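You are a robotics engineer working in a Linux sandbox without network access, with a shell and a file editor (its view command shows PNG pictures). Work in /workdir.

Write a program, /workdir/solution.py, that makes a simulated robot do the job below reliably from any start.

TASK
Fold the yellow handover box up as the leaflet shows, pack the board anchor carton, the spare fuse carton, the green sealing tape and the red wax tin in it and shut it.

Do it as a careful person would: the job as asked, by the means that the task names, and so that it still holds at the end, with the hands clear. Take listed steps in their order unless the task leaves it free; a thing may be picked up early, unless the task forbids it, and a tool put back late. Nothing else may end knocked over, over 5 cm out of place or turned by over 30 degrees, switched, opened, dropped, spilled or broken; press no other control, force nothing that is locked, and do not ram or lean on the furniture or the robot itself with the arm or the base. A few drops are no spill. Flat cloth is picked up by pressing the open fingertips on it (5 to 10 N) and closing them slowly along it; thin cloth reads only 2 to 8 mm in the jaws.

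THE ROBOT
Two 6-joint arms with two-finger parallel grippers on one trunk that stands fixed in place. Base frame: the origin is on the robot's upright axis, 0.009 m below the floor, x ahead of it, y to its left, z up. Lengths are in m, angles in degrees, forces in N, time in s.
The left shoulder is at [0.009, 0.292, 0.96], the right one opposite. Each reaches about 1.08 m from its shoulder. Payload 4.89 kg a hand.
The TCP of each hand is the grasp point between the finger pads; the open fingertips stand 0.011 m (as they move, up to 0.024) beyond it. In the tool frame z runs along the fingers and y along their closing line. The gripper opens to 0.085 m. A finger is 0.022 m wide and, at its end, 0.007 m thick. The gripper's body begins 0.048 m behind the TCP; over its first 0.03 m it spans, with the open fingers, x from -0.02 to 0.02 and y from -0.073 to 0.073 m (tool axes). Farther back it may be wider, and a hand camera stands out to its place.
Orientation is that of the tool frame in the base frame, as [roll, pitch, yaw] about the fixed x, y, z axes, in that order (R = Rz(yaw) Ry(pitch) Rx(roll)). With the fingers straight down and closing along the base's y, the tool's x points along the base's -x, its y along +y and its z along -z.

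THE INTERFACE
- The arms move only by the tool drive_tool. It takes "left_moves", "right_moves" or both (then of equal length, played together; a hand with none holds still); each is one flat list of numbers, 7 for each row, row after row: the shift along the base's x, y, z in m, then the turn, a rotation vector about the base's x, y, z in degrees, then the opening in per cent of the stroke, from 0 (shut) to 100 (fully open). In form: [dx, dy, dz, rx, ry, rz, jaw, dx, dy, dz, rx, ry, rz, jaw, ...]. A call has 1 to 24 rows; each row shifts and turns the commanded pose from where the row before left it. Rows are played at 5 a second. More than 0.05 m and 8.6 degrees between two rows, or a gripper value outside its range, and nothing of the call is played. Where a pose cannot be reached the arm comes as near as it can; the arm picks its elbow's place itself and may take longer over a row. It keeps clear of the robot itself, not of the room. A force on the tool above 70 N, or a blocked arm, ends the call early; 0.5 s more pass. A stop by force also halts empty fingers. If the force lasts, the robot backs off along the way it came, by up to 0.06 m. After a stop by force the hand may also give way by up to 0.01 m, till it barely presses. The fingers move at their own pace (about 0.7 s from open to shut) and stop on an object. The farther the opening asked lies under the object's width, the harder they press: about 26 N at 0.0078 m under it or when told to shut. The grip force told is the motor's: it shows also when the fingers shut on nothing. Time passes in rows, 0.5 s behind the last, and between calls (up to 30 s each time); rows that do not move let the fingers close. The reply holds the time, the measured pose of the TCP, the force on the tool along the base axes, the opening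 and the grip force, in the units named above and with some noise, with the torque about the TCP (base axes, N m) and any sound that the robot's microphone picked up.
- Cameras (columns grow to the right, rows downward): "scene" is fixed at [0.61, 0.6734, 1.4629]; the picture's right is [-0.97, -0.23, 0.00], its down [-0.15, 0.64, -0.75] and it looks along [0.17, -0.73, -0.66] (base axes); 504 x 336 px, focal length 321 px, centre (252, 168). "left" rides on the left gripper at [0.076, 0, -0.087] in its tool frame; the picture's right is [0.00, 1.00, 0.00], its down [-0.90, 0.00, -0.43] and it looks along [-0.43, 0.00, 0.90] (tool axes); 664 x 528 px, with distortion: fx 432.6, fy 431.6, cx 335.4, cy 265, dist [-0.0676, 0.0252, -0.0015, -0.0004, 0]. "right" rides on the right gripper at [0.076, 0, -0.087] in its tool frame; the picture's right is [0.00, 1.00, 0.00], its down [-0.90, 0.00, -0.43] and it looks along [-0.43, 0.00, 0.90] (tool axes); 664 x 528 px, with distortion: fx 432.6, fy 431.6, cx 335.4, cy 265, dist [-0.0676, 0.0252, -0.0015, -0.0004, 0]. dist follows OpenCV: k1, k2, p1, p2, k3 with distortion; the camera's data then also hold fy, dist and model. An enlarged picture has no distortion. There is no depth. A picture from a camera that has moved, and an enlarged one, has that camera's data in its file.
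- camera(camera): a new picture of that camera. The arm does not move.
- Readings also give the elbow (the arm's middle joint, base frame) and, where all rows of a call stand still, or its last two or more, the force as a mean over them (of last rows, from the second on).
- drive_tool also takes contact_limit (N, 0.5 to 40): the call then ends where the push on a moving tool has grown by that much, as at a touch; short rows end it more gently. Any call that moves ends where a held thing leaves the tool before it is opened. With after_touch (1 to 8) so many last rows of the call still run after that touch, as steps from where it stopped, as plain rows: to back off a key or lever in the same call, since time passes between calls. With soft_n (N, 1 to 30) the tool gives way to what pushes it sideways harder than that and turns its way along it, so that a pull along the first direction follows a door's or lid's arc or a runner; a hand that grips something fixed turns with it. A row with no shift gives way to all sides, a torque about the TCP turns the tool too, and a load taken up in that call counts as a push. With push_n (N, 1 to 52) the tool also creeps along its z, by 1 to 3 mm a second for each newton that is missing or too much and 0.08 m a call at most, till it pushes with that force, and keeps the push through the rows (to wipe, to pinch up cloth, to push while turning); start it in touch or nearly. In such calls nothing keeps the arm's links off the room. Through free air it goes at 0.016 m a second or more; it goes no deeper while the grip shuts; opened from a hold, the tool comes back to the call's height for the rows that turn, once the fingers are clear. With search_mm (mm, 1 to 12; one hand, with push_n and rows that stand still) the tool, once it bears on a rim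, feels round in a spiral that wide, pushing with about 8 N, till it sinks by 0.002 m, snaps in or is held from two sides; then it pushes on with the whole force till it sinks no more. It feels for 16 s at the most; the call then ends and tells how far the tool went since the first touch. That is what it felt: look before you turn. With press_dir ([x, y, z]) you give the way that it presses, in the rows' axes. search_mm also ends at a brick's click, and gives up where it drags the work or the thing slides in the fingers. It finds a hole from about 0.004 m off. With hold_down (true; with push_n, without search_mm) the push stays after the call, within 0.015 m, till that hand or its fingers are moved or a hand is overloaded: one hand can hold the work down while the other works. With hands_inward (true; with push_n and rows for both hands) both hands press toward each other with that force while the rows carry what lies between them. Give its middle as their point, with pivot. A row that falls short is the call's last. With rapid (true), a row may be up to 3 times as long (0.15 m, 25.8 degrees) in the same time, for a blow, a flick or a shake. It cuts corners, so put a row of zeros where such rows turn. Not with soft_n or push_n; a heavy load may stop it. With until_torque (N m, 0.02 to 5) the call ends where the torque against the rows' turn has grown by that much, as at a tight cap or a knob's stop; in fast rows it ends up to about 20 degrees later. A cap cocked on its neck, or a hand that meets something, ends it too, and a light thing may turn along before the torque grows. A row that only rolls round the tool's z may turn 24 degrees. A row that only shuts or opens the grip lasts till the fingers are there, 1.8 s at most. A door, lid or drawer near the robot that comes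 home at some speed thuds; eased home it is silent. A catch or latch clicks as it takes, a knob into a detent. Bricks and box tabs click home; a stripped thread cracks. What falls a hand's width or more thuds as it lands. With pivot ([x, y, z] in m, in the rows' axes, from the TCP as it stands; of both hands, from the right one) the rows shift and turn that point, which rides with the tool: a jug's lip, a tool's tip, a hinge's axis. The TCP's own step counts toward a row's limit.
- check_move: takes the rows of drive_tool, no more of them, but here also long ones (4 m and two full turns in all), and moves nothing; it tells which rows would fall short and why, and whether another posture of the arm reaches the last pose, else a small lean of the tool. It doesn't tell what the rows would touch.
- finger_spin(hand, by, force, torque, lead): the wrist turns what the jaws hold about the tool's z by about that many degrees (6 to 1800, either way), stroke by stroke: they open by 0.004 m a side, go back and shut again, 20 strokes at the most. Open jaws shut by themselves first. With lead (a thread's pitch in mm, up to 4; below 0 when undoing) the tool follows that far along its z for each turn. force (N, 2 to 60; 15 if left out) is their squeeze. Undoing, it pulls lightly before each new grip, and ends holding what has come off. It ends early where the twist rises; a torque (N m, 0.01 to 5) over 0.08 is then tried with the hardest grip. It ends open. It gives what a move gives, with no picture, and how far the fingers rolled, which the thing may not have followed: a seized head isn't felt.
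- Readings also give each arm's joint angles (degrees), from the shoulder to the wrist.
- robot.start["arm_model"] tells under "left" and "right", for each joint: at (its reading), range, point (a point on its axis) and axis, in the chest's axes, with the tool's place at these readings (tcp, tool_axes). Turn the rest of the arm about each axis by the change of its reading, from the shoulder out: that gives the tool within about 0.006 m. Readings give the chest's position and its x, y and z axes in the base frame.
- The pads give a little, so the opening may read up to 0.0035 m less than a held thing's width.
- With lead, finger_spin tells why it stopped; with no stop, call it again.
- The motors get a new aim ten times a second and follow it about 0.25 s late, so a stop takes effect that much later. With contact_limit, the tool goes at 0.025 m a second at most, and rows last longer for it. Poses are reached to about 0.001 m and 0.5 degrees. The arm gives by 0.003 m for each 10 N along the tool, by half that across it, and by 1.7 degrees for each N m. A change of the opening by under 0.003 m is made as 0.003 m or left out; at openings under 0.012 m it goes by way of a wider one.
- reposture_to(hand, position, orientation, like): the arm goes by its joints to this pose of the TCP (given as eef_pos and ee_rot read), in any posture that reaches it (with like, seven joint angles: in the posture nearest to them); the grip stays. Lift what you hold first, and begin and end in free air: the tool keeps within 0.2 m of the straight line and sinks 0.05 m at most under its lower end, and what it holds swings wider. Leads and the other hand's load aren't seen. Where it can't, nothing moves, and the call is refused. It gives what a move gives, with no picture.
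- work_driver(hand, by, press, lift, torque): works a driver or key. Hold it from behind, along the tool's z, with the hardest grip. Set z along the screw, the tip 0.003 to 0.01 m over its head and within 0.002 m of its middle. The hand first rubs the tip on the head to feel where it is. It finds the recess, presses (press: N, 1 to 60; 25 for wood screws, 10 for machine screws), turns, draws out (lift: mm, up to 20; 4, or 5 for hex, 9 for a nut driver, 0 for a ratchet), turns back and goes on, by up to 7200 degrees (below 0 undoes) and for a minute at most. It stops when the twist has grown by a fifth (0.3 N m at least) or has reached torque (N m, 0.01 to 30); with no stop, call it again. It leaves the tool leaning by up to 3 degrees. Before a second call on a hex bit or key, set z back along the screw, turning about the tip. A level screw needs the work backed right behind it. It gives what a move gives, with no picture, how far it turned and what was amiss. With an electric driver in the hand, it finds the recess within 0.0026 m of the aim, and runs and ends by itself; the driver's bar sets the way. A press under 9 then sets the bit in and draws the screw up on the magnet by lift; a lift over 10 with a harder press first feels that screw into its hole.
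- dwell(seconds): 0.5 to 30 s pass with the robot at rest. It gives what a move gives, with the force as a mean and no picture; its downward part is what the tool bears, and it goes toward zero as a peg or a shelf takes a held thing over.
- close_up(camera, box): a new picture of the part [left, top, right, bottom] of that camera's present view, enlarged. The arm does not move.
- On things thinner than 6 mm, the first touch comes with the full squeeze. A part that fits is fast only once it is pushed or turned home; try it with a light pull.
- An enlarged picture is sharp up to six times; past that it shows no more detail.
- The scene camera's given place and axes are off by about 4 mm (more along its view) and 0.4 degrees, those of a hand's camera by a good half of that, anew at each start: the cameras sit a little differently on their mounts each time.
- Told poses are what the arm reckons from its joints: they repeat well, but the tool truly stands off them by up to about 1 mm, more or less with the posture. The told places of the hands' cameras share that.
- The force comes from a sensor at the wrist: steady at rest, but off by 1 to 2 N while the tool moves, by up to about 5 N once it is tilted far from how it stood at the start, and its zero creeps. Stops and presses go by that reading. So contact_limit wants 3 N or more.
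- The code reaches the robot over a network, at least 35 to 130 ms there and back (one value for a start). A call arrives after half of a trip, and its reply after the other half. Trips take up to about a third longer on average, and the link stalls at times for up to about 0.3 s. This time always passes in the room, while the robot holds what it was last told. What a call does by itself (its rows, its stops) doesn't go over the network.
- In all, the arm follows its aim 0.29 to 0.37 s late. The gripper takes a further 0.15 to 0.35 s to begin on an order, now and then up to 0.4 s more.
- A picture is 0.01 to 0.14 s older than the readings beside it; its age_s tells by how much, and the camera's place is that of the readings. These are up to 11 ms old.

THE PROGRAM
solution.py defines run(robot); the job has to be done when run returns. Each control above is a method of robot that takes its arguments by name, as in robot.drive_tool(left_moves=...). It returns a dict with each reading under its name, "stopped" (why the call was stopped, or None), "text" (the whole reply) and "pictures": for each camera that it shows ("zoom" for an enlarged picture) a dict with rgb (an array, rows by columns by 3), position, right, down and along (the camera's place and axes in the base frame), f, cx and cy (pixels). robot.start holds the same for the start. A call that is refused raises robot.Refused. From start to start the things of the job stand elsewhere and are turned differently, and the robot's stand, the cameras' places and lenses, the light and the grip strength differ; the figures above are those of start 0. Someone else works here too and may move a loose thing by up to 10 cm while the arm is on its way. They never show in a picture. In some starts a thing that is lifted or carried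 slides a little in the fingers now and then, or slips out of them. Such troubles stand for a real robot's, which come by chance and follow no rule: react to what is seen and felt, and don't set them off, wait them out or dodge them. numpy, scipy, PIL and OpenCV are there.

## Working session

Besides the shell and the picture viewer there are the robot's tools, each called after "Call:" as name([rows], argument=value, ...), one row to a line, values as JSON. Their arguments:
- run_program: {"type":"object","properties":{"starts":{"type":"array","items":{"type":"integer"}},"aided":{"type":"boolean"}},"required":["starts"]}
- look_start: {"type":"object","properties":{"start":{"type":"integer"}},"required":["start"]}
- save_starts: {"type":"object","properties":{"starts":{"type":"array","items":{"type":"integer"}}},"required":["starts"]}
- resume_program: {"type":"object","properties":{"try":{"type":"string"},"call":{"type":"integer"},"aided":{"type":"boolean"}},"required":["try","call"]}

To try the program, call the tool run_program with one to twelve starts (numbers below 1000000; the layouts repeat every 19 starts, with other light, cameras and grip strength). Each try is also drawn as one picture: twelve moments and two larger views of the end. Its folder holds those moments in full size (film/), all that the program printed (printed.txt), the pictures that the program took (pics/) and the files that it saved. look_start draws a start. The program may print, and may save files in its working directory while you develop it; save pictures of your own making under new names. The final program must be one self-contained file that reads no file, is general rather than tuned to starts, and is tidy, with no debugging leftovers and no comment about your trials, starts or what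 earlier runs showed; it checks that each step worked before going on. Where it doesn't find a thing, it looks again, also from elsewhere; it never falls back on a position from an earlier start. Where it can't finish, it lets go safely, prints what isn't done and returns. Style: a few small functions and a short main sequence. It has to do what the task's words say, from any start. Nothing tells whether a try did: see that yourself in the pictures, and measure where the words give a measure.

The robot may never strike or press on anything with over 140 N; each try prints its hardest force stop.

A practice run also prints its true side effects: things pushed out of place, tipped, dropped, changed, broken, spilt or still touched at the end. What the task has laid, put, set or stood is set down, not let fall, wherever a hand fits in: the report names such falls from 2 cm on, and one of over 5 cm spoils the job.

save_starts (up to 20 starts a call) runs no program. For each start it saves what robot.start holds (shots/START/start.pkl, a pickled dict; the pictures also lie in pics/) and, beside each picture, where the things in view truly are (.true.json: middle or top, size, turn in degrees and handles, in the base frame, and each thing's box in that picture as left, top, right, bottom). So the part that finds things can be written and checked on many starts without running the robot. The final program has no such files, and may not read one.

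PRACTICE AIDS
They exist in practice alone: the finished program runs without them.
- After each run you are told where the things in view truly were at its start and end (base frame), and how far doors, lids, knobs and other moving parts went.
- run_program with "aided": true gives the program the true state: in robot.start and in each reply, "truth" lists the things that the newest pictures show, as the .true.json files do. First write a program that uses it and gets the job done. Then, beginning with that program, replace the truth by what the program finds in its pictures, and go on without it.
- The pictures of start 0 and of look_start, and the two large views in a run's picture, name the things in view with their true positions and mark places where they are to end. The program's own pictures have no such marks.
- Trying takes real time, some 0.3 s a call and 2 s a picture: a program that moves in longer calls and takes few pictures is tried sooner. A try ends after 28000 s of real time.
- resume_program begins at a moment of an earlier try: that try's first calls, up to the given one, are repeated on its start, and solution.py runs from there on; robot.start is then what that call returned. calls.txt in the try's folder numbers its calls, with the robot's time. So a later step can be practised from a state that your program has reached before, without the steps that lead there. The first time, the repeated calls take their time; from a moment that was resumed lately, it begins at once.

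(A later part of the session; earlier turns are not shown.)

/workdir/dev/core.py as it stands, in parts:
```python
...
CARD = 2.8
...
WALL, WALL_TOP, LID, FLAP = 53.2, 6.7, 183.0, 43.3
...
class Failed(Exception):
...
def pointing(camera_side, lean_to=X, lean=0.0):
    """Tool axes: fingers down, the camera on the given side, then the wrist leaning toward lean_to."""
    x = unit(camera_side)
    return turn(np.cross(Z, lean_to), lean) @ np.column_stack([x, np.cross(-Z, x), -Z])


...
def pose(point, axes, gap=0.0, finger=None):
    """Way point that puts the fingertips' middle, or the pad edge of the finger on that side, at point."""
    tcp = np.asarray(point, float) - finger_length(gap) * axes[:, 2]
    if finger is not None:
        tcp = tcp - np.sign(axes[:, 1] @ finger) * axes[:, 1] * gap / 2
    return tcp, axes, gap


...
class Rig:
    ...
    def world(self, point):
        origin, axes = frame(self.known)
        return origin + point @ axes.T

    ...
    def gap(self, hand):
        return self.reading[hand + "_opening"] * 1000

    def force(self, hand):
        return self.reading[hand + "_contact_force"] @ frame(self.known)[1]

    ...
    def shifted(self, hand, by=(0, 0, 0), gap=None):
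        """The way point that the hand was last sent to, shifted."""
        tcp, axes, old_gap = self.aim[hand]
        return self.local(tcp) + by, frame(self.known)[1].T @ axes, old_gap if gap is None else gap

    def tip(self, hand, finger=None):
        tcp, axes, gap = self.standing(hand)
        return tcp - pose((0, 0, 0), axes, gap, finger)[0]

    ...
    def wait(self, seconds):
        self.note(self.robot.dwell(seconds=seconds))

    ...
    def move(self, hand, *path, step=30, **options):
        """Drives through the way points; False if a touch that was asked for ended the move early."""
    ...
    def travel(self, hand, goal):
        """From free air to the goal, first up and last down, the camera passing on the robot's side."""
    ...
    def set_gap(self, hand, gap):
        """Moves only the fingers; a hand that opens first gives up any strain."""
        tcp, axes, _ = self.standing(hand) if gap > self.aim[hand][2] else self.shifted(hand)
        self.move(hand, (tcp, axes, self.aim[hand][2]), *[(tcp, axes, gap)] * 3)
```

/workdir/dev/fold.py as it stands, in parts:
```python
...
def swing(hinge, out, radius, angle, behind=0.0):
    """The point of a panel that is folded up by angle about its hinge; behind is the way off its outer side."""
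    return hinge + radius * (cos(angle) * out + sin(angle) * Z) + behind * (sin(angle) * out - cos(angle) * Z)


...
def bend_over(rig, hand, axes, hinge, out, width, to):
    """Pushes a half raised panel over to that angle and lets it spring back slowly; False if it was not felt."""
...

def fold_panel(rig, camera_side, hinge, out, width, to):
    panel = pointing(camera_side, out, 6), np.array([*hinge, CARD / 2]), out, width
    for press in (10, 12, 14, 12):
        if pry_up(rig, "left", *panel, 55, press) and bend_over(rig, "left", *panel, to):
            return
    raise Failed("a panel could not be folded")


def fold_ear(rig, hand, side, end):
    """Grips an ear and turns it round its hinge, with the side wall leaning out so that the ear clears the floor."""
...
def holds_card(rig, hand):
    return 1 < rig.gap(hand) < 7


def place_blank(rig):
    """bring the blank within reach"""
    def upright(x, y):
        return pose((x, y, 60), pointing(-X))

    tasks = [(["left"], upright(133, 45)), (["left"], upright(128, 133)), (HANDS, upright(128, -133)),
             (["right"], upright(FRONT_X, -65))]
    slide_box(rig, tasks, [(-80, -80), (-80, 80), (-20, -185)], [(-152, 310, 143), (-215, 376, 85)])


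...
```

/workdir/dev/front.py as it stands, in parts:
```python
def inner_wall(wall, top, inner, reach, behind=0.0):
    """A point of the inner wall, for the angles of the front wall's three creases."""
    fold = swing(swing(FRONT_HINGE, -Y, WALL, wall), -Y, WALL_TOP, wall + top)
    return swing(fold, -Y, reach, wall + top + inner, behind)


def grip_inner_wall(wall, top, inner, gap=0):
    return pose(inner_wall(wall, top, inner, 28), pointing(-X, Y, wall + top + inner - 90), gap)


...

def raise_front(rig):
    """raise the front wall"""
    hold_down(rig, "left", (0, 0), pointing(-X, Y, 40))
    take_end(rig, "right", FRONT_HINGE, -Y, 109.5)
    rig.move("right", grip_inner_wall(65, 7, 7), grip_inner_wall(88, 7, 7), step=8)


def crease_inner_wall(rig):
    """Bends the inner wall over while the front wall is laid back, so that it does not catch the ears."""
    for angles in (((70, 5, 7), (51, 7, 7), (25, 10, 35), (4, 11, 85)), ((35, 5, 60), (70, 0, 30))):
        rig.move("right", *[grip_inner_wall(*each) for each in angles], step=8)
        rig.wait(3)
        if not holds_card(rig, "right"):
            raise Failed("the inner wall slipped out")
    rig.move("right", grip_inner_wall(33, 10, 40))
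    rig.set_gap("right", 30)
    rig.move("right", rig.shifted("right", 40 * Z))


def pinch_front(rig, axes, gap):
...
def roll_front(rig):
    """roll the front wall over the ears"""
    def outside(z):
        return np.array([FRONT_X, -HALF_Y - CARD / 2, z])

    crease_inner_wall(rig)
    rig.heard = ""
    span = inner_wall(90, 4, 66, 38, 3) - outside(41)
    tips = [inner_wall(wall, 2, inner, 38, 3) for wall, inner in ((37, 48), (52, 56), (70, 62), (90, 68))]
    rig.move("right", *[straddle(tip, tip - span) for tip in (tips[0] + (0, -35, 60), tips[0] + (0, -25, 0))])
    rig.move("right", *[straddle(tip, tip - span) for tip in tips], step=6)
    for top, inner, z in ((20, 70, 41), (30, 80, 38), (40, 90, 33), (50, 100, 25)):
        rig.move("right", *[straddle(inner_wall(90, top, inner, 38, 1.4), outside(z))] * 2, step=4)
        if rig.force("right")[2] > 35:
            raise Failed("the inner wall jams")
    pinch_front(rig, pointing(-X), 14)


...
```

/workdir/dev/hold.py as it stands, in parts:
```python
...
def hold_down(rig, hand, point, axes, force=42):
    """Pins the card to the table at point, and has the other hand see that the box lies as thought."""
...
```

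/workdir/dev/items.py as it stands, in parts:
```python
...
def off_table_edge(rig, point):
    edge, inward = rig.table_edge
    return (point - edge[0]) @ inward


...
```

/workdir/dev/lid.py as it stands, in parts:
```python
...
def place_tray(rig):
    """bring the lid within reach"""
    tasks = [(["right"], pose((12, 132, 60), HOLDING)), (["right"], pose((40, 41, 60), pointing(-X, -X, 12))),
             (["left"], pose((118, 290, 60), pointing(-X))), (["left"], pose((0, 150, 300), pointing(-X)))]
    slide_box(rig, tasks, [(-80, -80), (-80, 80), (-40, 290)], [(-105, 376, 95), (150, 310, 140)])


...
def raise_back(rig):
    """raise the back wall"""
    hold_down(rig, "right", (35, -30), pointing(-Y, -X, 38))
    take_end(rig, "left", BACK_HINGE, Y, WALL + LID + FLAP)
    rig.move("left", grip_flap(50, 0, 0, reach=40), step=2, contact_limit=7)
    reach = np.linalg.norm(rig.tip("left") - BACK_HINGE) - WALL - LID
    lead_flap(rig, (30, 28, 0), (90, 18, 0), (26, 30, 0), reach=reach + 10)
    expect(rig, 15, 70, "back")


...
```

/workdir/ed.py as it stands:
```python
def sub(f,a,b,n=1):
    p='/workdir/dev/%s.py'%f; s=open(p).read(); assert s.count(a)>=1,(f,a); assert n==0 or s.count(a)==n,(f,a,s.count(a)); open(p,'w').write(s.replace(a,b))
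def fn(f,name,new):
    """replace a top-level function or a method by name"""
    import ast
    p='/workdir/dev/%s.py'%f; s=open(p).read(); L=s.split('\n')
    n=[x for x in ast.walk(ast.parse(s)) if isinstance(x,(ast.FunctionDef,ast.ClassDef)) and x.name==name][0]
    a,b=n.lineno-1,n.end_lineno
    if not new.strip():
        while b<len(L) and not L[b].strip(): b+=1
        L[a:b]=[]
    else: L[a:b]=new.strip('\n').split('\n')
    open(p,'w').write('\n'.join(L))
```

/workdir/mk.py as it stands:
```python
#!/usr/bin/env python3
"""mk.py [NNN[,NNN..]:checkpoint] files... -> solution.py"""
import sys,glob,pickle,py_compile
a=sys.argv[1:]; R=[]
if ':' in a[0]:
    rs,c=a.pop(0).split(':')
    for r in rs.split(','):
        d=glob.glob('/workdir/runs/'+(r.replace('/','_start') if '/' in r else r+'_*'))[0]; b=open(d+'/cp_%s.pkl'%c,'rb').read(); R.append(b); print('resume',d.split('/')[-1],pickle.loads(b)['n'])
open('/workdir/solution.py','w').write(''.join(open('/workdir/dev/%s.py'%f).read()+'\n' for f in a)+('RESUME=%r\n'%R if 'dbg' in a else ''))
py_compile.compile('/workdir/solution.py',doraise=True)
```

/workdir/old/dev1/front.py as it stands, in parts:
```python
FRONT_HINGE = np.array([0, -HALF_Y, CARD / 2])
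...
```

```bash
cd /workdir; cp -r dev old/dev3; cat > tmp/e.py <<'EOF'
import sys; sys.path.insert(0,'/workdir')
from ed import *
fn('fold','pry_up','''
def pry_up(rig, hand, axes, hinge, out, width, to):
    """Feels for a flat panel's edge, presses one pad on it and goes along its arc; gives the hinge, or None if it slips off."""
    def at(beyond, up, angle=0):
        return pose(swing(hinge, out, width + beyond, angle) + (up - CARD / 2) * Z, axes, 85, out)

    rig.travel(hand, at(-10, 70))
    rig.move(hand, at(-10, 10))
    free = rig.force(hand)
    rig.move(hand, at(-10, 0), step=3)
    hinge = hinge + (rig.tip(hand, out)[2] - CARD) * Z
    skim = -1 if off_table_edge(rig, rig.world(hinge + (width + 14) * out)) > 10 else 0.8
    rig.move(hand, at(-10, 7), at(14, 7), at(14, skim), step=6)
    rig.move(hand, at(-12, skim), step=2, contact_limit=4)
    for _ in range(2):
        hinge = hinge + ((rig.tip(hand, out) - hinge) @ out - width) * out
        rig.move(hand, at(-1.5, -3), at(-4.5, -3), step=3)
    rig.move(hand, *[at(-4.5, -0.5, angle) for angle in np.linspace(0, to, 9)], step=max(6, width / 20))
    rig.wait(2)
    felt = np.linalg.norm(rig.force(hand) - free) > 2.5
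    rig.move(hand, at(12, 0, to), step=4)
    return hinge if felt else None
''')
fn('fold','fold_panel','''
def fold_panel(rig, camera_side, hinge, out, width, to):
    axes = pointing(camera_side, out, 6)
    for attempt in range(4):
        felt = pry_up(rig, "left", axes, np.array([*hinge, CARD / 2]), out, width, 55)
        if felt is not None and bend_over(rig, "left", axes, felt, out, width, to):
            return
    raise Failed("a panel could not be folded")
''')
fn('fold','take_end','''
def take_end(rig, hand, hinge, out, length, lift):
    """Lifts the free end of a flat run of panels till it stays off the table, slips a finger under it and grips it."""
    def scoop(angle, beyond=0, gap=85):
        return pose(swing(bend, out, radius + beyond, angle) + 22 * leaning[:, 2], leaning, gap, out)

    bend, radius = hinge + 38 * out, length - 38
    leaning, low = pointing(-X, out, 40), np.degrees(np.arcsin(21 / radius))
    for attempt in range(6):
        if pry_up(rig, hand, pointing(-X, out, 6), bend, out, radius, lift) is not None or attempt % 2:
            rig.move(hand, *[scoop(a, 30) for a in np.linspace(lift, low, 4)])
            rig.move(hand, *[scoop(a) for a in np.linspace(low, 50, 8)], step=12)
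            rig.move(hand, scoop(50, -4, 60), scoop(50, -8, 30), *[scoop(50, -8, 0)] * 5, step=4)
            if holds_card(rig, hand):
                return
            rig.set_gap(hand, 40)
    raise Failed("the end of the card could not be gripped")
''')
sub('fold','rig.gap(hand) < 7','rig.gap(hand) < 9')
sub('fold','[(-80, -80), (-80, 80), (-20, -185)]','[(-70, -75), (-70, 75), (-20, -185)]')
sub('lid','[(-80, -80), (-80, 80), (-40, 290)]','[(-65, -75), (-65, 75), (-40, 290)]')
sub('lid','WALL + LID + FLAP)','WALL + LID + FLAP, 50)')
sub('front','inner_wall(wall, top, inner, 28)','inner_wall(wall, top, inner, 22)')
fn('front','raise_front','''
def raise_front(rig):
    """raise the front wall"""
    hold_down(rig, "left", (0, 10), pointing(-X, Y, 40))
    take_end(rig, "right", FRONT_HINGE, -Y, 109.5, 70)
    rig.move("right", grip_inner_wall(30, 28, 0), grip_inner_wall(60, 18, 0), grip_inner_wall(92, 12, 0), step=8)
''')
fn('front','crease_inner_wall','''
def crease_inner_wall(rig):
    """Bends the inner wall over while the front wall is laid back, so that it does not catch the ears."""
    for angles in (((70, 28, 0), (45, 58, 0), (20, 100, 0)), ((40, 75, 0), (60, 55, 0), (82, 40, 0))):
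        rig.move("right", *[grip_inner_wall(*each) for each in angles], step=8)
        rig.wait(3)
        if not holds_card(rig, "right"):
            raise Failed("the inner wall slipped out")
    rig.move("right", grip_inner_wall(60, 45, 0), grip_inner_wall(38, 50, 0), step=8)
    rig.set_gap("right", 30)
    rig.move("right", rig.shifted("right", 50 * Z))
''')
EOF
python3 tmp/e.py; sed -i 's/(20, 70, 41), (30, 80, 38), (40, 90, 33), (50, 100, 25)/(20, 70, 41), (30, 80, 38), (40, 90, 33), (50, 100, 25)/' dev/front.py; ./mk.py $(cat parts) dbg y2
```

```text
(no output)
```

Call:
run_program(starts=[0,9,10,4], aided=true)

```text
start 0: the program ran to its end; ended at 208 s after 129 calls; force stops 0; side effects: spares is still touched; picture: runs/042_start0/film.png
truly, at the start (base frame, m): yellow handover box middle [0.763, -0.014, 0.755], turned -22.0 degrees; board anchor carton middle [0.739, -0.327, 0.776], turned 46.0 degrees; yellow handover box inside top [0.764, -0.012, 0.757], turned -22.0 degrees; spare fuse carton middle [0.739, -0.459, 0.776], turned 52.0 degrees; green sealing tape middle [0.804, -0.383, 0.775], turned 49.0 degrees; red wax tin middle [0.674, -0.403, 0.776], turned 49.0 degrees; yellow handover box left side middle [0.654, 0.031, 0.755], turned to 0.0 degrees (shut 90.0, open 0.0); yellow handover box left back ear middle [0.7, 0.144, 0.755], turned to 0.0 degrees (shut 90.0, open 0.0); yellow handover box left front ear middle [0.608, -0.082, 0.755], turned to -0.0 degrees (shut 90.0, open 0.0); spares board middle [0.739, -0.393, 0.76], turned 49.0 degrees; yellow handover box back wall middle [0.81, 0.1, 0.755], turned to -0.0 degrees (shut 90.0, open 0.0); yellow handover box front wall middle [0.716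, -0.128, 0.755], turned to -0.0 degrees (shut 90.0, open 0.0); yellow handover box left lid wing middle [0.756, 0.254, 0.755], turned to 0.0 degrees (shut 90.0, open 0.0); yellow handover box wall top middle [0.705, -0.155, 0.755], turned to -0.0 degrees (shut 90.0, open 0.0); yellow handover box inner wall middle [0.694, -0.183, 0.755], turned to -0.0 degrees (shut 90.0, open 0.0)
truly, at the end (base frame, m): yellow handover box middle [0.713, 0.005, 0.755], turned -24.0 degrees; board anchor carton middle [0.739, -0.327, 0.776], turned 46.0 degrees; yellow handover box inside top [0.714, 0.007, 0.757], turned -24.0 degrees; spare fuse carton middle [0.739, -0.459, 0.776], turned 52.0 degrees; yellow handover box front wall middle [0.662, -0.107, 0.755], turned to 0.0 degrees (shut 90.0, open 0.0); yellow handover box right side middle [0.821, -0.044, 0.756], turned to 0.7 degrees (shut 90.0, open 0.0); yellow handover box wall top middle [0.65, -0.134, 0.755], turned to -0.0 degrees (shut 90.0, open 0.0); yellow handover box right back ear middle [0.871, 0.068, 0.756], turned to 0.0 degrees (shut 90.0, open 0.0); yellow handover box inner wall middle [0.637, -0.161, 0.755], turned to -0.0 degrees (shut 90.0, open 0.0); yellow handover box right front ear middle [0.77, -0.155, 0.756], turned to 0.0 degrees (shut 90.0, open 0.0); yellow handover box left front ear middle [0.555, -0.057, 0.755], turned to 0.0 degrees (shut 90.0, open 0.0); yellow handover box back wall middle [0.764, 0.118, 0.755], turned to 0.0 degrees (shut 90.0, open 0.0); yellow handover box left side middle [0.605, 0.054, 0.755], turned to 0.0 degrees (shut 90.0, open 0.0); yellow handover box right lid wing middle [0.913, 0.184, 0.755], turned to 0.0 degrees (shut 90.0, open 0.0); yellow handover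 box left back ear middle [0.656, 0.166, 0.755], turned to 0.0 degrees (shut 90.0, open 0.0); yellow handover box lid middle [0.813, 0.225, 0.755], turned to -0.0 degrees (shut 90.0, open 0.0)
truly, parts that move: yellow handover box left side turns from 90 (shut) to 0 (open) degrees: 0 at the start, 0 to 0 on the way, 0 at the end; yellow handover box left back ear turns from 90 (shut) to 0 (open) degrees: 0 at the start, 0 to 0 on the way, 0 at the end; yellow handover box left front ear turns from 90 (shut) to 0 (open) degrees: -0 at the start, -0 to -0 on the way, 0 at the end; yellow handover box back wall turns from 90 (shut) to 0 (open) degrees: -0 at the start, -0 to -0 on the way, 0 at the end; yellow handover box front wall turns from 90 (shut) to 0 (open) degrees: -0 at the start, -0 to -0 on the way, 0 at the end; yellow handover box left lid wing turns from 90 (shut) to 0 (open) degrees: 0 at the start, 0 to 0 on the way, 0 at the end; yellow handover box wall top turns from 90 (shut) to 0 (open) degrees: -0 at the start, -0 to -0 on the way, -0 at the end; yellow handover box inner wall turns from 90 (shut) to 0 (open) degrees: -0 at the start, -0 to -0 on the way, -0 at the end
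FAILED raise_sides Failed('a panel could not be folded')

start 9: the program ran to its end; ended at 201 s after 129 calls; force stops 0; side effects: spares is still touched; picture: runs/042_start9/film.png
truly, at the start (base frame, m): yellow handover box middle [0.735, 0.304, 0.746], turned -16.0 degrees; board anchor carton middle [0.78, -0.023, 0.767], turned 57.0 degrees; yellow handover box inside top [0.735, 0.306, 0.748], turned -16.0 degrees; spare fuse carton middle [0.806, -0.152, 0.767], turned 63.0 degrees; green sealing tape middle [0.855, -0.065, 0.766], turned 60.0 degrees; red wax tin middle [0.731, -0.11, 0.767], turned 60.0 degrees; yellow handover box left front ear middle [0.588, 0.219, 0.746], turned to -0.0 degrees (shut 90.0, open 0.0); yellow handover box left side middle [0.621, 0.337, 0.746], turned to 0.0 degrees (shut 90.0, open 0.0); yellow handover box front wall middle [0.701, 0.186, 0.746], turned to -0.0 degrees (shut 90.0, open 0.0); yellow handover box left back ear middle [0.655, 0.455, 0.746], turned to 0.0 degrees (shut 90.0, open 0.0); yellow handover box wall top middle [0.693, 0.157, 0.746], turned to -0.0 degrees (shut 90.0, open 0.0); yellow handover box inner wall middle [0.684, 0.129, 0.746], turned to 0.0 degrees (shut 90.0, open 0.0); yellow handover box back wall middle [0.769, 0.423, 0.746], turned to -0.0 degrees (shut 90.0, open 0.0); spares board middle [0.793, -0.087, 0.751], turned 60.0 degrees; yellow handover box right front ear middle [0.814, 0.154, 0.746], turned to -0.0 degrees (shut 90.0, open 0.0); yellow handover box right side middle [0.848, 0.272, 0.746], turned to 0.0 degrees (shut 90.0, open 0.0)
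truly, at the end (base frame, m): yellow handover box middle [0.709, 0.291, 0.746], turned -16.0 degrees; board anchor carton middle [0.78, -0.023, 0.767], turned 57.0 degrees; yellow handover box inside top [0.71, 0.292, 0.748], turned -16.0 degrees; spare fuse carton middle [0.806, -0.152, 0.767], turned 63.0 degrees; green sealing tape middle [0.855, -0.065, 0.766], turned 60.0 degrees; yellow handover box front wall middle [0.675, 0.172, 0.746], turned to 0.1 degrees (shut 90.0, open 0.0); yellow handover box right side middle [0.823, 0.258, 0.749], turned to 5.2 degrees (shut 90.0, open 0.0); yellow handover box wall top middle [0.666, 0.144, 0.746], turned to -0.0 degrees (shut 90.0, open 0.0); yellow handover box right back ear middle [0.857, 0.375, 0.749], turned to 0.0 degrees (shut 90.0, open 0.0); yellow handover box inner wall middle [0.658, 0.116, 0.746], turned to -0.0 degrees (shut 90.0, open 0.0); yellow handover box right front ear middle [0.788, 0.14, 0.749], turned to 0.0 degrees (shut 90.0, open 0.0); yellow handover box left front ear middle [0.562, 0.206, 0.746], turned to -0.0 degrees (shut 90.0, open 0.0); yellow handover box left side middle [0.596, 0.324, 0.746], turned to 0.0 degrees (shut 90.0, open 0.0); yellow handover box back wall middle [0.744, 0.409, 0.746], turned to 0.0 degrees (shut 90.0, open 0.0); yellow handover box right lid wing middle [0.882, 0.495, 0.746], turned to 0.0 degrees (shut 90.0, open 0.0); yellow handover box left back ear middle [0.631, 0.441, 0.746], turned to 0.0 degrees (shut 90.0, open 0.0)
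truly, parts that move: yellow handover box left front ear turns from 90 (shut) to 0 (open) degrees: -0 at the start, -0 to -0 on the way, -0 at the end; yellow handover box left side turns from 90 (shut) to 0 (open) degrees: 0 at the start, 0 to 0 on the way, 0 at the end; yellow handover box front wall turns from 90 (shut) to 0 (open) degrees: -0 at the start, -0 to 0.1 on the way, 0.1 at the end; yellow handover box left back ear turns from 90 (shut) to 0 (open) degrees: 0 at the start, 0 to 0 on the way, 0 at the end; yellow handover box wall top turns from 90 (shut) to 0 (open) degrees: -0 at the start, -0 to -0 on the way, -0 at the end; yellow handover box inner wall turns from 90 (shut) to 0 (open) degrees: 0 at the start, 0 to 0 on the way, -0 at the end; yellow handover box back wall turns from 90 (shut) to 0 (open) degrees: -0 at the start, -0 to -0 on the way, 0 at the end; yellow handover box right front ear turns from 90 (shut) to 0 (open) degrees: -0 at the start, -0 to -0 on the way, 0 at the end
FAILED raise_sides Failed('a panel could not be folded')

start 10: the program ran to its end; ended at 483 s after 263 calls; force stops 0; side effects: spares is still touched; spares inner is still touched; picture: runs/042_start10/film.png
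truly, at the start (base frame, m): yellow handover box middle [0.832, 0.186, 0.739], turned 10.0 degrees; board anchor carton middle [0.796, -0.177, 0.76], turned -179.0 degrees; yellow handover box inside top [0.832, 0.187, 0.74], turned 10.0 degrees; spare fuse carton middle [0.889, -0.084, 0.759], turned -173.0 degrees; green sealing tape middle [0.79, -0.092, 0.759], turned -176.0 degrees; red wax tin middle [0.896, -0.17, 0.759], turned -176.0 degrees; yellow handover box left back ear middle [0.694, 0.285, 0.739], turned to 0.0 degrees (shut 90.0, open 0.0); yellow handover box left side middle [0.716, 0.165, 0.739], turned to 0.0 degrees (shut 90.0, open 0.0); yellow handover box left lid wing middle [0.683, 0.408, 0.739], turned to 0.0 degrees (shut 90.0, open 0.0); yellow handover box back wall middle [0.81, 0.307, 0.739], turned to -0.0 degrees (shut 90.0, open 0.0); yellow handover box left front ear middle [0.738, 0.044, 0.739], turned to -0.0 degrees (shut 90.0, open 0.0); yellow handover box lid middle [0.79, 0.423, 0.739], turned to -0.0 degrees (shut 90.0, open 0.0); yellow handover box front wall middle [0.854, 0.064, 0.739], turned to -0.0 degrees (shut 90.0, open 0.0); spares board middle [0.843, -0.131, 0.743], turned -176.0 degrees; yellow handover box wall top middle [0.86, 0.035, 0.739], turned to -0.0 degrees (shut 90.0, open 0.0); yellow handover box right back ear middle [0.927, 0.327, 0.739], turned to 0.0 degrees (shut 90.0, open 0.0)
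truly, at the end (base frame, m): yellow handover box middle [0.779, 0.219, 0.739], turned 8.0 degrees; board anchor carton middle [0.796, -0.177, 0.76], turned -179.0 degrees; yellow handover box inside top [0.779, 0.221, 0.74], turned 8.0 degrees; spare fuse carton middle [0.889, -0.084, 0.759], turned -173.0 degrees; green sealing tape middle [0.79, -0.092, 0.759], turned -176.0 degrees; red wax tin middle [0.896, -0.17, 0.759], turned -176.0 degrees; yellow handover box inner wall middle [0.795, 0.098, 0.812], turned to 10.7 degrees (shut 90.0, open 0.0); yellow handover box wall top middle [0.796, 0.091, 0.784], turned to 43.1 degrees (shut 90.0, open 0.0); yellow handover box front wall middle [0.794, 0.107, 0.759], turned to 51.3 degrees (shut 90.0, open 0.0); yellow handover box left front ear middle [0.728, 0.115, 0.767], turned to 83.7 degrees (shut 90.0, open 0.0); yellow handover box left back ear middle [0.702, 0.308, 0.767], turned to 81.0 degrees (shut 90.0, open 0.0); yellow handover box left side middle [0.686, 0.207, 0.765], turned to 85.5 degrees (shut 90.0, open 0.0); yellow handover box right back ear middle [0.83, 0.325, 0.767], turned to 80.7 degrees (shut 90.0, open 0.0); yellow handover box right side middle [0.872, 0.232, 0.765], turned to 85.5 degrees (shut 90.0, open 0.0); yellow handover box back wall middle [0.763, 0.342, 0.739], turned to 0.0 degrees (shut 90.0, open 0.0); yellow handover box right front ear middle [0.856, 0.132, 0.767], turned to 83.8 degrees (shut 90.0, open 0.0)
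truly, parts that move: yellow handover box left back ear turns from 90 (shut) to 0 (open) degrees: 0 at the start, -77.2 to 140.3 on the way, 81 at the end; yellow handover box left side turns from 90 (shut) to 0 (open) degrees: 0 at the start, -0.2 to 160.6 on the way, 85.5 at the end; yellow handover box left lid wing turns from 90 (shut) to 0 (open) degrees: 0 at the start, 0 to 0 on the way, -0 at the end; yellow handover box back wall turns from 90 (shut) to 0 (open) degrees: -0 at the start, -0.1 to 0.1 on the way, 0 at the end; yellow handover box left front ear turns from 90 (shut) to 0 (open) degrees: -0 at the start, -77.3 to 139.9 on the way, 83.7 at the end; yellow handover box lid turns from 90 (shut) to 0 (open) degrees: -0 at the start, -0 to 0.1 on the way, 0.1 at the end; yellow handover box front wall turns from 90 (shut) to 0 (open) degrees: -0 at the start, -0.4 to 86 on the way, 51.3 at the end; yellow handover box wall top turns from 90 (shut) to 0 (open) degrees: -0 at the start, -0.2 to 53.1 on the way, 43.1 at the end
FAILED roll_front Failed('the right hand does not reach')

start 4: the program ran to its end; ended at 506 s after 271 calls; force stops 0; side effects: spares is still touched; spares inner is still touched; picture: runs/042_start4/film.png
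truly, at the start (base frame, m): yellow handover box middle [0.793, 0.205, 0.751], turned 9.0 degrees; board anchor carton middle [0.752, -0.081, 0.772], turned 92.0 degrees; yellow handover box inside top [0.793, 0.207, 0.752], turned 9.0 degrees; spare fuse carton middle [0.847, -0.173, 0.771], turned 98.0 degrees; green sealing tape middle [0.838, -0.074, 0.771], turned 95.0 degrees; red wax tin middle [0.761, -0.181, 0.771], turned 95.0 degrees; spares board middle [0.8, -0.127, 0.755], turned 95.0 degrees; yellow handover box left side middle [0.676, 0.187, 0.751], turned to 0.0 degrees (shut 90.0, open 0.0); yellow handover box left back ear middle [0.657, 0.308, 0.751], turned to 0.0 degrees (shut 90.0, open 0.0); yellow handover box left front ear middle [0.695, 0.066, 0.751], turned to -0.0 degrees (shut 90.0, open 0.0); yellow handover box left lid wing middle [0.648, 0.43, 0.751], turned to 0.0 degrees (shut 90.0, open 0.0); yellow handover box back wall middle [0.774, 0.327, 0.751], turned to -0.0 degrees (shut 90.0, open 0.0); yellow handover box inner wall middle [0.821, 0.025, 0.751], turned to -0.0 degrees (shut 90.0, open 0.0); yellow handover box front wall middle [0.812, 0.083, 0.751], turned to -0.0 degrees (shut 90.0, open 0.0); yellow handover box wall top middle [0.817, 0.054, 0.751], turned to -0.0 degrees (shut 90.0, open 0.0)
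truly, at the end (base frame, m): yellow handover box middle [0.744, 0.224, 0.751], turned 6.0 degrees; board anchor carton middle [0.754, -0.093, 0.772], turned 94.0 degrees; yellow handover box inside top [0.744, 0.226, 0.752], turned 6.0 degrees; spare fuse carton middle [0.847, -0.173, 0.771], turned 98.0 degrees; green sealing tape middle [0.838, -0.074, 0.771], turned 95.0 degrees; red wax tin middle [0.761, -0.181, 0.771], turned 95.0 degrees; yellow handover box inner wall middle [0.758, 0.104, 0.821], turned to 29.1 degrees (shut 90.0, open 0.0); yellow handover box wall top middle [0.759, 0.093, 0.794], turned to 37.1 degrees (shut 90.0, open 0.0); yellow handover box front wall middle [0.757, 0.111, 0.771], turned to 48.9 degrees (shut 90.0, open 0.0); yellow handover box left front ear middle [0.691, 0.121, 0.78], turned to 82.8 degrees (shut 90.0, open 0.0); yellow handover box left back ear middle [0.669, 0.314, 0.78], turned to 80.5 degrees (shut 90.0, open 0.0); yellow handover box left side middle [0.651, 0.214, 0.777], turned to 85.0 degrees (shut 90.0, open 0.0); yellow handover box right back ear middle [0.798, 0.329, 0.78], turned to 80.8 degrees (shut 90.0, open 0.0); yellow handover box right side middle [0.838, 0.235, 0.777], turned to 84.6 degrees (shut 90.0, open 0.0); yellow handover box back wall middle [0.731, 0.347, 0.751], turned to 0.0 degrees (shut 90.0, open 0.0); yellow handover box right front ear middle [0.82, 0.135, 0.78], turned to 82.4 degrees (shut 90.0, open 0.0)
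truly, parts that move: yellow handover box left side turns from 90 (shut) to 0 (open) degrees: 0 at the start, 0 to 160.5 on the way, 85 at the end; yellow handover box left back ear turns from 90 (shut) to 0 (open) degrees: 0 at the start, -76.6 to 139.4 on the way, 80.5 at the end; yellow handover box left front ear turns from 90 (shut) to 0 (open) degrees: -0 at the start, -76.7 to 140.4 on the way, 82.8 at the end; yellow handover box left lid wing turns from 90 (shut) to 0 (open) degrees: 0 at the start, 0 to 0 on the way, 0 at the end; yellow handover box back wall turns from 90 (shut) to 0 (open) degrees: -0 at the start, -0.2 to 1.9 on the way, 0 at the end; yellow handover box inner wall turns from 90 (shut) to 0 (open) degrees: -0 at the start, -0.1 to 32.4 on the way, 29.1 at the end; yellow handover box front wall turns from 90 (shut) to 0 (open) degrees: -0 at the start, -0.6 to 90.5 on the way, 48.9 at the end; yellow handover box wall top turns from 90 (shut) to 0 (open) degrees: -0 at the start, -0.1 to 40.9 on the way, 37.1 at the end
FAILED roll_front Failed('the right hand does not reach')
```

```bash
cd /workdir; for s in 0 9; do grep -A24 "^83 FIT" runs/042_start$s/log.txt | cut -c1-110 | sed 's/ t0 / /;s/stopped in//' | tail -24; done;  grep -A13 "^83 FIT" runs/042_start4/log.txt | cut -c1-110 | sed 's/ t0 / /;s/stopped in//' | tail -13
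```

```text
85 L 91.8,45.1,74.4 g85.1 F 0.3,0.7,0.1 | 0.3,-1.4,1.2 y-0.6  
86 L 91.7,46.0,13.6 g85.1 F -0.2,0.4,0.5 | 0.3,-1.4,1.2 y-0.6  
87 L 92.9,45.7,6.2 g85.6 F -0.1,-0.4,4.4 | 0.3,-1.4,1.2 y-0.6  
88 L 116.9,45.9,3.9 g85.6 F -0.7,1.5,3.1 | 0.3,-1.4,1.2 y-0.6  
89 L 113.4,45.6,3.6 g85.6 F -0.8,-0.4,2.1 | 0.3,-1.4,1.2 y-0.6  !!  row 4 (left hand): touch
90 L 112.1,45.7,4.1 g85.6 F 4.3,0.4,7.5 | 0.3,-1.4,1.2 y-0.6  
91 L 110.3,45.3,4.0 g85.6 F 4.4,0.7,7.4 | 0.3,-1.4,1.2 y-0.6  
92 L 86.9,45.0,40.8 g85.1 F -0.3,0.4,-0.1 | 0.3,-1.4,1.2 y-0.6  
94 L 96.4,44.6,54.8 g85.1 F -0.3,-0.0,-0.6 | 0.4,-1.6,1.2 y-0.5  
96 L 91.0,44.7,74.5 g85.1 F 0.3,0.1,-0.3 | 0.4,-1.6,1.2 y-0.5  
97 L 91.2,44.6,14.4 g85.1 F -0.4,0.1,0.2 | 0.4,-1.6,1.2 y-0.5  
98 L 91.9,44.8,6.5 g85.6 F 0.2,0.5,4.4 | 0.4,-1.6,1.2 y-0.5  
99 L 116.0,45.0,4.5 g85.6 F -0.2,-0.2,3.6 | 0.4,-1.6,1.2 y-0.5  
100 L 112.3,44.7,3.9 g85.6 F -0.7,0.3,2.0 | 0.4,-1.6,1.2 y-0.5  !!  row 4 (left hand): touch
101 L 110.4,45.0,4.4 g85.6 F 3.1,0.1,7.4 | 0.4,-1.6,1.2 y-0.5  
102 L 108.5,45.2,4.2 g85.6 F 3.9,0.0,6.3 | 0.4,-1.6,1.2 y-0.5  
103 L 85.7,44.6,41.3 g85.1 F 0.4,0.3,-0.7 | 0.4,-1.6,1.2 y-0.5  
105 L 94.3,44.8,55.1 g85.1 F 0.0,0.7,-0.4 | 0.4,-1.6,1.2 y-0.5  
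107 L 91.1,45.2,74.7 g85.1 F -0.0,0.5,0.2 | 0.4,-1.6,1.2 y-0.5  
108 L 91.8,45.5,14.7 g85.1 F -0.1,0.5,0.2 | 0.4,-1.6,1.2 y-0.5  
109 L 92.3,45.1,6.8 g85.6 F -0.4,0.8,3.8 | 0.4,-1.6,1.2 y-0.5  
110 L 116.1,45.2,4.2 g85.6 F -1.1,-0.0,2.2 | 0.4,-1.6,1.2 y-0.5  
111 L 113.2,45.2,4.2 g85.1 F -0.4,0.8,1.9 | 0.4,-1.6,1.2 y-0.5  !!  row 4 (left hand): touch
112 L 110.2,45.1,4.2 g85.1 F 2.5,0.5,4.7 | 0.4,-1.6,1.2 y-0.5  
85 L 91.1,45.9,74.5 g85.0 F -0.1,-0.4,0.5 | -0.5,-0.1,0.5 y-0.0  
86 L 91.5,46.8,13.5 g85.0 F 0.0,-0.5,0.5 | -0.5,-0.1,0.5 y-0.0  
87 L 92.7,46.2,6.6 g85.4 F 0.1,-0.3,4.8 | -0.5,-0.1,0.5 y-0.0  
88 L 116.7,46.6,4.0 g85.4 F -0.5,0.2,3.6 | -0.5,-0.1,0.5 y-0.0  
89 L 103.0,46.3,4.0 g85.4 F -1.2,0.1,2.2 | -0.5,-0.1,0.5 y-0.0  !!  row 9 (left hand): touch
90 L 101.2,46.1,3.8 g85.4 F 4.6,1.8,7.8 | -0.5,-0.1,0.5 y-0.0  
91 L 100.9,46.1,3.7 g85.4 F 8.5,1.8,7.1 | -0.5,-0.1,0.5 y-0.0  
92 L 76.5,45.0,41.3 g85.0 F 0.2,-0.9,-0.2 | -2.4,-0.7,0.5 y0.6 rs=6 
94 L 85.9,45.6,55.0 g85.0 F -0.3,-0.5,0.1 | -2.4,-0.7,0.5 y0.6  
96 L 91.3,45.2,74.7 g85.0 F -0.5,-1.0,-0.2 | -2.4,-0.7,0.5 y0.6  
97 L 91.3,45.0,15.3 g85.0 F -0.4,-1.1,0.0 | -2.2,-0.6,0.5 y0.5  
98 L 92.1,45.0,6.7 g85.4 F 0.7,-1.3,4.6 | -2.2,-0.6,0.5 y0.5 rs=-0 
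99 L 115.4,45.1,4.8 g85.0 F -0.7,-1.2,1.9 | -2.2,-0.6,0.5 y0.5 rs=5 
100 L 113.5,45.1,4.5 g85.0 F -1.1,-0.5,1.5 | -2.2,-0.6,0.5 y0.5  !!  row 3 (left hand): touch
101 L 111.8,44.5,4.1 g85.4 F 3.5,0.0,7.0 | -2.2,-0.6,0.5 y0.5  
102 L 110.2,44.9,4.3 g85.4 F 3.7,-1.3,6.7 | -2.2,-0.6,0.5 y0.5  
103 L 87.2,45.0,41.3 g85.0 F 0.5,-0.5,0.2 | -2.2,-0.6,0.5 y0.5  
105 L 97.0,44.9,55.7 g85.0 F -0.2,-0.3,0.2 | -2.2,-0.6,0.5 y0.5  
107 L 91.3,44.9,74.3 g85.0 F 0.2,-0.8,-0.2 | -2.0,-0.6,0.5 y0.4  
108 L 91.5,45.1,14.1 g85.0 F 0.1,-0.9,0.9 | -2.0,-0.6,0.5 y0.4  
109 L 92.1,45.1,7.0 g85.4 F 0.6,-1.7,5.2 | -2.0,-0.6,0.5 y0.4 rs=-0 
110 L 115.5,44.5,4.6 g85.4 F -0.9,-0.9,3.1 | -2.0,-0.6,0.5 y0.4 rs=5 
111 L 112.8,45.0,4.1 g85.4 F -1.0,0.8,2.2 | -2.0,-0.6,0.5 y0.4  !!  row 4 (left hand): touch
112 L 111.3,45.2,4.5 g85.4 F 3.7,0.6,7.6 | -2.0,-0.6,0.5 y0.4  
85 L 92.1,44.4,73.3 g84.8 F -0.4,0.0,0.3 | 0.3,-0.5,0.4 y-0.1  
86 L 92.0,44.8,13.8 g84.8 F -0.4,0.2,0.1 | 0.3,-0.5,0.4 y-0.1  
87 L 93.6,44.9,6.1 g85.6 F 0.4,0.3,4.8 | 0.3,-0.5,0.4 y-0.1  
88 L 117.6,44.9,3.9 g85.6 F -0.4,-0.1,3.3 | 0.3,-0.5,0.4 y-0.1  
89 L 107.9,44.8,3.7 g85.3 F -1.0,1.1,1.7 | 0.3,-0.5,0.4 y-0.1  !!  row 8 (left hand): touch
90 L 106.1,45.3,3.7 g85.6 F 2.4,1.7,8.4 | 0.3,-0.5,0.4 y-0.1  
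91 L 104.6,45.0,3.9 g85.6 F 4.7,-0.1,7.8 | 0.3,-0.5,0.4 y-0.1  
92 L 81.5,44.5,40.8 g84.8 F -0.1,-0.5,-0.8 | 0.3,-0.5,0.4 y-0.1  
94 L 90.8,45.2,54.2 g84.8 F -0.5,0.1,-0.9 | 0.3,-0.5,0.4 y-0.1  
96 L 90.9,44.3,74.9 g84.8 F -0.3,0.2,-0.9 | 0.3,-0.5,0.4 y-0.1  
97 L 91.1,44.8,14.7 g84.8 F -0.3,0.1,0.3 | 0.3,-0.5,0.4 y-0.1  
98 L 92.3,44.7,6.5 g85.6 F 0.2,0.6,4.1 | 0.3,-0.5,0.4 y-0.1  
99 L 116.1,44.7,4.8 g85.6 F -0.4,0.5,3.8 | 0.3,-0.5,0.4 y-0.1  
```

```bash
cd /workdir; for s in 4 10; do grep SHIFT runs/042_start$s/log.txt; ./sec 042/$s raise_front 120 | tail -n +9;  ./sec 042/$s roll_front 330 ; done
```

```text
SHIFT -55,35,0 reach [107, 135, 41, 29] edge [99, 75, 165]
SHIFT 0,0,0 reach [93, 118, 30, 26] edge [107, 88, 170]
239 FIT 0.93 744.3,224.1,748.9 6.1 err 0.3,0.0,-0.4 y-0.3 rs=89/89 rbe=81/81 rfe=81/81 ls=89/90 lbe=81/80 lfe=81/81
241 R -17.5,-153.4,73.8 g85.3 F 0.0,-0.6,0.4 | -0.3,-0.0,0.4 y0.3  
242 R -17.1,-153.0,13.7 g85.3 F -0.8,-0.9,0.6 | -0.3,-0.0,0.4 y0.3  
243 R -17.0,-153.5,7.7 g85.6 F -3.7,-2.2,8.0 | -0.3,-0.0,0.4 y0.3  
244 R -16.4,-178.0,5.5 g85.6 F 0.2,-0.6,4.0 | -0.3,-0.0,0.4 y0.3  
245 R -16.8,-174.9,5.0 g85.6 F -1.0,0.5,3.3 | -0.3,-0.0,0.4 y0.3  !! row 4 (right hand): touch
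246 R -16.8,-173.6,5.8 g85.6 F -0.4,-5.6,9.7 | -0.3,-0.0,0.4 y0.3  
247 R -17.1,-172.5,5.7 g85.6 F -0.1,-5.3,9.7 | -0.3,-0.0,0.4 y0.3  
248 R -18.0,-126.0,66.6 g85.3 F -0.2,-1.0,0.5 | -0.3,-0.0,0.4 y0.3  
250 R -17.7,-130.8,83.3 g85.3 F -0.5,-0.1,0.3 | -0.3,-0.0,0.4 y0.3  
252 R -18.6,-154.2,74.1 g85.3 F -0.4,0.1,0.9 | -0.3,-0.0,0.4 y0.3  
253 R -18.7,-153.8,13.8 g85.3 F -0.6,-0.5,0.8 | -0.3,-0.0,0.4 y0.3  
254 R -18.2,-154.4,7.8 g85.6 F -2.3,-2.1,7.4 | -0.3,-0.0,0.4 y0.3  
255 R -18.6,-178.2,5.7 g85.3 F -1.2,-1.0,2.6 | -0.3,-0.0,0.4 y0.3  
256 R -18.4,-164.3,5.4 g85.3 F 0.0,0.0,1.4 | -0.3,-0.0,0.4 y0.3  !! row 10 (right hand): touch
257 R -18.0,-164.0,5.5 g85.6 F -3.7,-10.8,9.8 | -0.3,0.2,0.4 y0.4  
258 R -17.9,-163.9,5.5 g85.6 F -5.5,-12.3,9.9 | -0.3,0.2,0.4 y0.4  
259 R -18.0,-115.6,67.1 g85.3 F -0.4,-1.0,0.1 | -0.2,0.8,0.4 y0.4 wt=13 
261 R -18.1,-121.2,83.5 g85.3 F -0.0,-0.4,-0.1 | -0.2,0.8,0.4 y0.4  
262 R -17.7,-183.7,44.6 g84.5 F -1.6,0.6,7.4 | -0.2,0.8,0.4 y0.4  
263 R -18.3,-134.5,65.5 g85.3 F -0.6,-6.2,-0.9 | -0.2,1.0,0.4 y0.3 fw=15 iw=8 wt=28 
264 R -18.2,-157.7,30.8 g3.2 F -1.1,4.1,0.0 | -0.2,1.0,0.4 y0.3 fw=18 wt=23 
265 R -18.3,-89.7,79.5 g3.2 F -1.1,-4.9,-16.0 | 0.1,0.3,3.4 y0.3 t2 bw=2 fw=90 iw=-0 lfe=90 ls=86 rfe=90 rs=85 wt=12 
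== checkpoint raise_front 266 t=498
267 R -18.4,-130.8,56.2 g3.2 F 3.1,1.3,5.2 | 0.3,0.1,0.4 y0.3 bw=0 fw=43 iw=32 lfe=82 rfe=82 wt=40 !! right hand out of reach, approached as far as the arm can: row 11 (row 11: joint 3 at its end (1 is at the shoulder); short by 0.003 m and 2.0 degrees)
269 R -18.1,-126.7,60.1 g3.2 F 4.5,0.3,2.1 | 0.3,0.1,0.4 y0.3 fw=49 iw=29 lfe=83 rfe=82 wt=37 !! right hand out of reach, approached as far as the arm can: row 2 (row 2: joint 3 at its end (1 is at the shoulder); short by 0.006 m and 0.0 degrees)
FAILED roll_front Failed('the right hand does not reach')
SHIFT -45,50,0 reach [65, 93, -3, -3] edge [41, -3, 121]
SHIFT -10,5,0 reach [62, 88, -2, 2] edge [38, -2, 114]
SHIFT 0,0,0 reach [58, 85, -5, 1] edge [40, 2, 116]
233 FIT 0.89 779.6,219.7,737.2 7.0 err 0.7,0.4,-0.1 y-0.7 rs=89/90 rbe=81/81 rfe=81/81 ls=89/89 lbe=81/81 lfe=81/81
235 R -17.9,-153.9,73.6 g84.8 F -0.3,-0.7,0.4 | -0.7,-0.4,0.1 y0.7  
236 R -16.9,-154.2,13.5 g84.8 F 0.1,-0.4,0.2 | -0.7,-0.4,0.1 y0.7  
237 R -17.3,-154.1,6.0 g85.5 F -1.8,-0.7,3.9 | -0.7,-0.4,0.1 y0.7  
238 R -17.0,-178.0,3.6 g85.2 F -0.9,-0.2,2.6 | -0.7,-0.4,0.1 y0.7  
239 R -16.6,-169.0,3.4 g85.2 F 1.5,0.0,2.6 | -0.7,-0.4,0.1 y0.7  !! row 7 (right hand): touch
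240 R -17.1,-167.8,3.1 g85.5 F 2.4,-3.8,8.2 | -0.7,-0.4,0.1 y0.7  
241 R -17.2,-166.9,2.9 g85.5 F 1.9,-5.1,8.4 | -0.7,-0.4,0.1 y0.7  
242 R -18.1,-119.6,64.1 g84.8 F -0.3,-0.6,0.0 | -0.7,-0.4,0.1 y0.7 iw=-1 wt=16 
244 R -19.0,-125.3,80.5 g85.2 F -0.1,-0.6,-0.2 | -0.7,-0.4,0.1 y0.7  
246 R -17.5,-153.6,74.3 g84.8 F 0.3,0.1,0.0 | -0.7,-0.4,0.1 y0.7  
247 R -17.2,-154.0,14.9 g85.2 F -0.0,-1.0,0.8 | -0.7,-0.4,0.1 y0.7 wt=10 
248 R -17.2,-153.9,6.1 g85.2 F -1.3,-2.1,3.5 | -0.7,-0.4,0.1 y0.7 iw=-4 wt=4 
249 R -17.7,-178.0,3.9 g85.2 F -0.8,0.2,2.9 | -0.7,-0.4,0.1 y0.7 iw=-1 wt=12 
250 R -17.3,-165.2,3.9 g85.2 F -0.3,0.3,1.2 | -0.7,-0.4,0.1 y0.7  !! row 9 (right hand): touch
251 R -17.0,-163.9,3.4 g85.5 F 0.1,-5.3,8.1 | -0.7,-0.4,0.1 y0.7  
252 R -16.9,-163.4,3.3 g85.5 F -0.6,-7.7,8.6 | -0.7,-0.4,0.1 y0.7  
253 R -18.4,-116.8,64.2 g85.2 F -0.2,-3.3,0.6 | -0.9,-0.2,0.1 y0.4 fw=15 iw=12 wt=53 
255 R -17.9,-121.1,81.1 g85.2 F 0.1,-0.5,0.2 | -0.9,-0.2,0.1 y0.4 fw=2 iw=-0 wt=26 
256 R -18.0,-184.7,40.1 g85.2 F -0.1,-2.0,0.6 | -0.9,-0.2,0.1 y0.4  
257 R -17.7,-134.5,65.4 g85.2 F 0.1,-4.7,0.4 | -0.9,-0.2,0.1 y0.4 fw=14 iw=4 wt=38 
258 R -17.7,-161.7,31.1 g3.2 F -0.8,-5.3,1.0 | -0.9,-0.2,0.1 y0.4 fw=16 iw=2 wt=33 
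259 R -18.5,-97.7,75.9 g3.2 F -0.2,-2.8,-10.1 | -0.9,-0.2,0.1 y0.4 fw=86 iw=-3 lfe=89 ls=86 rfe=89 rs=86 wt=16 !! right 
== checkpoint raise_front 260 t=480
261 R -17.8,-126.0,64.5 g3.6 F -2.0,5.0,-5.6 | -0.7,-0.4,0.1 y0.7 fw=51 iw=11 lfe=84 rfe=84 wt=43 !! right hand out of reach, approached as far as the arm can: row 7 (row 7: joint 3 at its end (1 is at the shoulder); short by 0.006 m and 4.0 degrees)
FAILED roll_front Failed('the right hand does not reach')
```

```bash
cd /workdir; for s in 4 10 9 0; do echo $s; ./sec 042/$s raise_sides 100 | grep -A3 "^[0-9]* L.*!!" | grep -v "^--" | awk 'NR%4==3||NR%4==0' ; done
```

```text
4
91 L 104.6,45.0,3.9 g85.6 F 4.7,-0.1,7.8 | 0.3,-0.5,0.4 y-0.1  
92 L 81.5,44.5,40.8 g84.8 F -0.1,-0.5,-0.8 | 0.3,-0.5,0.4 y-0.1  
102 L 109.2,45.1,4.0 g85.6 F 5.2,-0.2,7.9 | 0.3,-0.5,0.4 y-0.1  
103 L 85.2,45.1,40.2 g84.8 F 0.1,-0.0,-0.8 | 0.3,-0.5,0.4 y-0.1  
113 L 110.2,45.1,4.3 g85.6 F 4.7,-0.9,7.5 | 0.3,-0.5,0.4 y-0.1  
114 L 86.5,44.8,40.9 g84.8 F 0.2,0.4,-0.7 | 0.3,-0.5,0.4 y-0.1  
124 L 101.4,45.5,3.9 g85.6 F 11.1,1.0,5.0 | 0.3,-0.5,0.4 y-0.1  
125 L 80.3,46.4,44.3 g85.6 F 10.2,2.6,4.5 | -1.1,-0.3,0.4 y0.5 rs=50 
139 L -103.0,45.5,3.7 g85.6 F -14.9,2.6,10.9 | -1.3,-0.3,0.4 y0.5  
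140 L -77.9,44.5,41.8 g84.8 F 0.2,0.4,0.0 | 0.1,-0.5,0.4 y0.0  
150 L -101.6,45.4,3.8 g85.6 F -11.3,1.5,7.5 | 0.1,-0.5,0.4 y0.0  
151 L -80.9,45.3,44.7 g85.6 F -10.9,3.3,6.0 | 0.7,-0.6,0.4 y-0.1 ls=51 
10
107 L 109.7,45.1,4.1 g85.5 F 4.7,0.2,9.0 | 0.7,-0.4,0.1 y0.3  
108 L 85.7,44.7,40.2 g85.2 F 0.3,0.7,1.0 | 0.7,-0.4,0.1 y0.3  
118 L 102.0,45.1,4.1 g85.5 F 12.7,-0.5,6.5 | 0.7,-0.4,0.1 y0.3  
119 L 81.6,46.1,44.3 g85.5 F 11.1,2.2,6.3 | -0.9,-0.6,0.1 y0.6 rs=50 
133 L -102.1,44.8,2.6 g85.5 F -12.0,-1.4,5.8 | -1.1,-0.4,0.1 y0.9  
134 L -77.5,45.0,42.5 g85.2 F -1.2,-0.2,0.3 | 1.1,-0.9,0.1 y-0.0 ls=3 
144 L -99.6,45.0,2.2 g85.5 F -12.9,2.3,4.3 | 1.3,-0.9,0.1 y-0.0  
145 L -78.0,45.1,45.0 g85.5 F -11.0,4.2,7.1 | 1.5,-0.9,0.1 y-0.0 ls=54 
9
91 L 100.9,46.1,3.7 g85.4 F 8.5,1.8,7.1 | -0.5,-0.1,0.5 y-0.0  
92 L 76.5,45.0,41.3 g85.0 F 0.2,-0.9,-0.2 | -2.4,-0.7,0.5 y0.6 rs=6 
102 L 110.2,44.9,4.3 g85.4 F 3.7,-1.3,6.7 | -2.2,-0.6,0.5 y0.5  
103 L 87.2,45.0,41.3 g85.0 F 0.5,-0.5,0.2 | -2.2,-0.6,0.5 y0.5  
113 L 109.0,45.0,4.5 g85.4 F 4.0,-0.6,6.8 | -2.0,-0.6,0.5 y0.4  
114 L 86.7,45.5,41.9 g85.0 F -0.5,-0.3,0.1 | -2.0,-0.6,0.5 y0.4  
124 L 109.6,44.9,4.0 g85.4 F 3.3,-0.9,6.4 | -2.0,-0.6,0.5 y0.4  
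125 L 87.3,44.9,41.4 g85.0 F -0.0,-0.6,-0.2 | -2.0,-0.6,0.5 y0.4  
0
91 L 110.3,45.3,4.0 g85.6 F 4.4,0.7,7.4 | 0.3,-1.4,1.2 y-0.6  
92 L 86.9,45.0,40.8 g85.1 F -0.3,0.4,-0.1 | 0.3,-1.4,1.2 y-0.6  
102 L 108.5,45.2,4.2 g85.6 F 3.9,0.0,6.3 | 0.4,-1.6,1.2 y-0.5  
103 L 85.7,44.6,41.3 g85.1 F 0.4,0.3,-0.7 | 0.4,-1.6,1.2 y-0.5  
113 L 107.9,45.0,4.0 g85.6 F 3.1,1.5,5.7 | 0.4,-1.6,1.2 y-0.5  
114 L 85.3,44.8,41.2 g85.1 F -0.5,0.6,-0.2 | 0.4,-1.6,1.2 y-0.5  
124 L 103.1,45.3,4.0 g85.6 F 3.4,0.9,5.6 | 0.4,-1.6,1.2 y-0.5  
125 L 80.8,44.6,41.5 g85.1 F -0.2,0.5,-0.4 | 0.4,-1.6,1.2 y-0.5  
```

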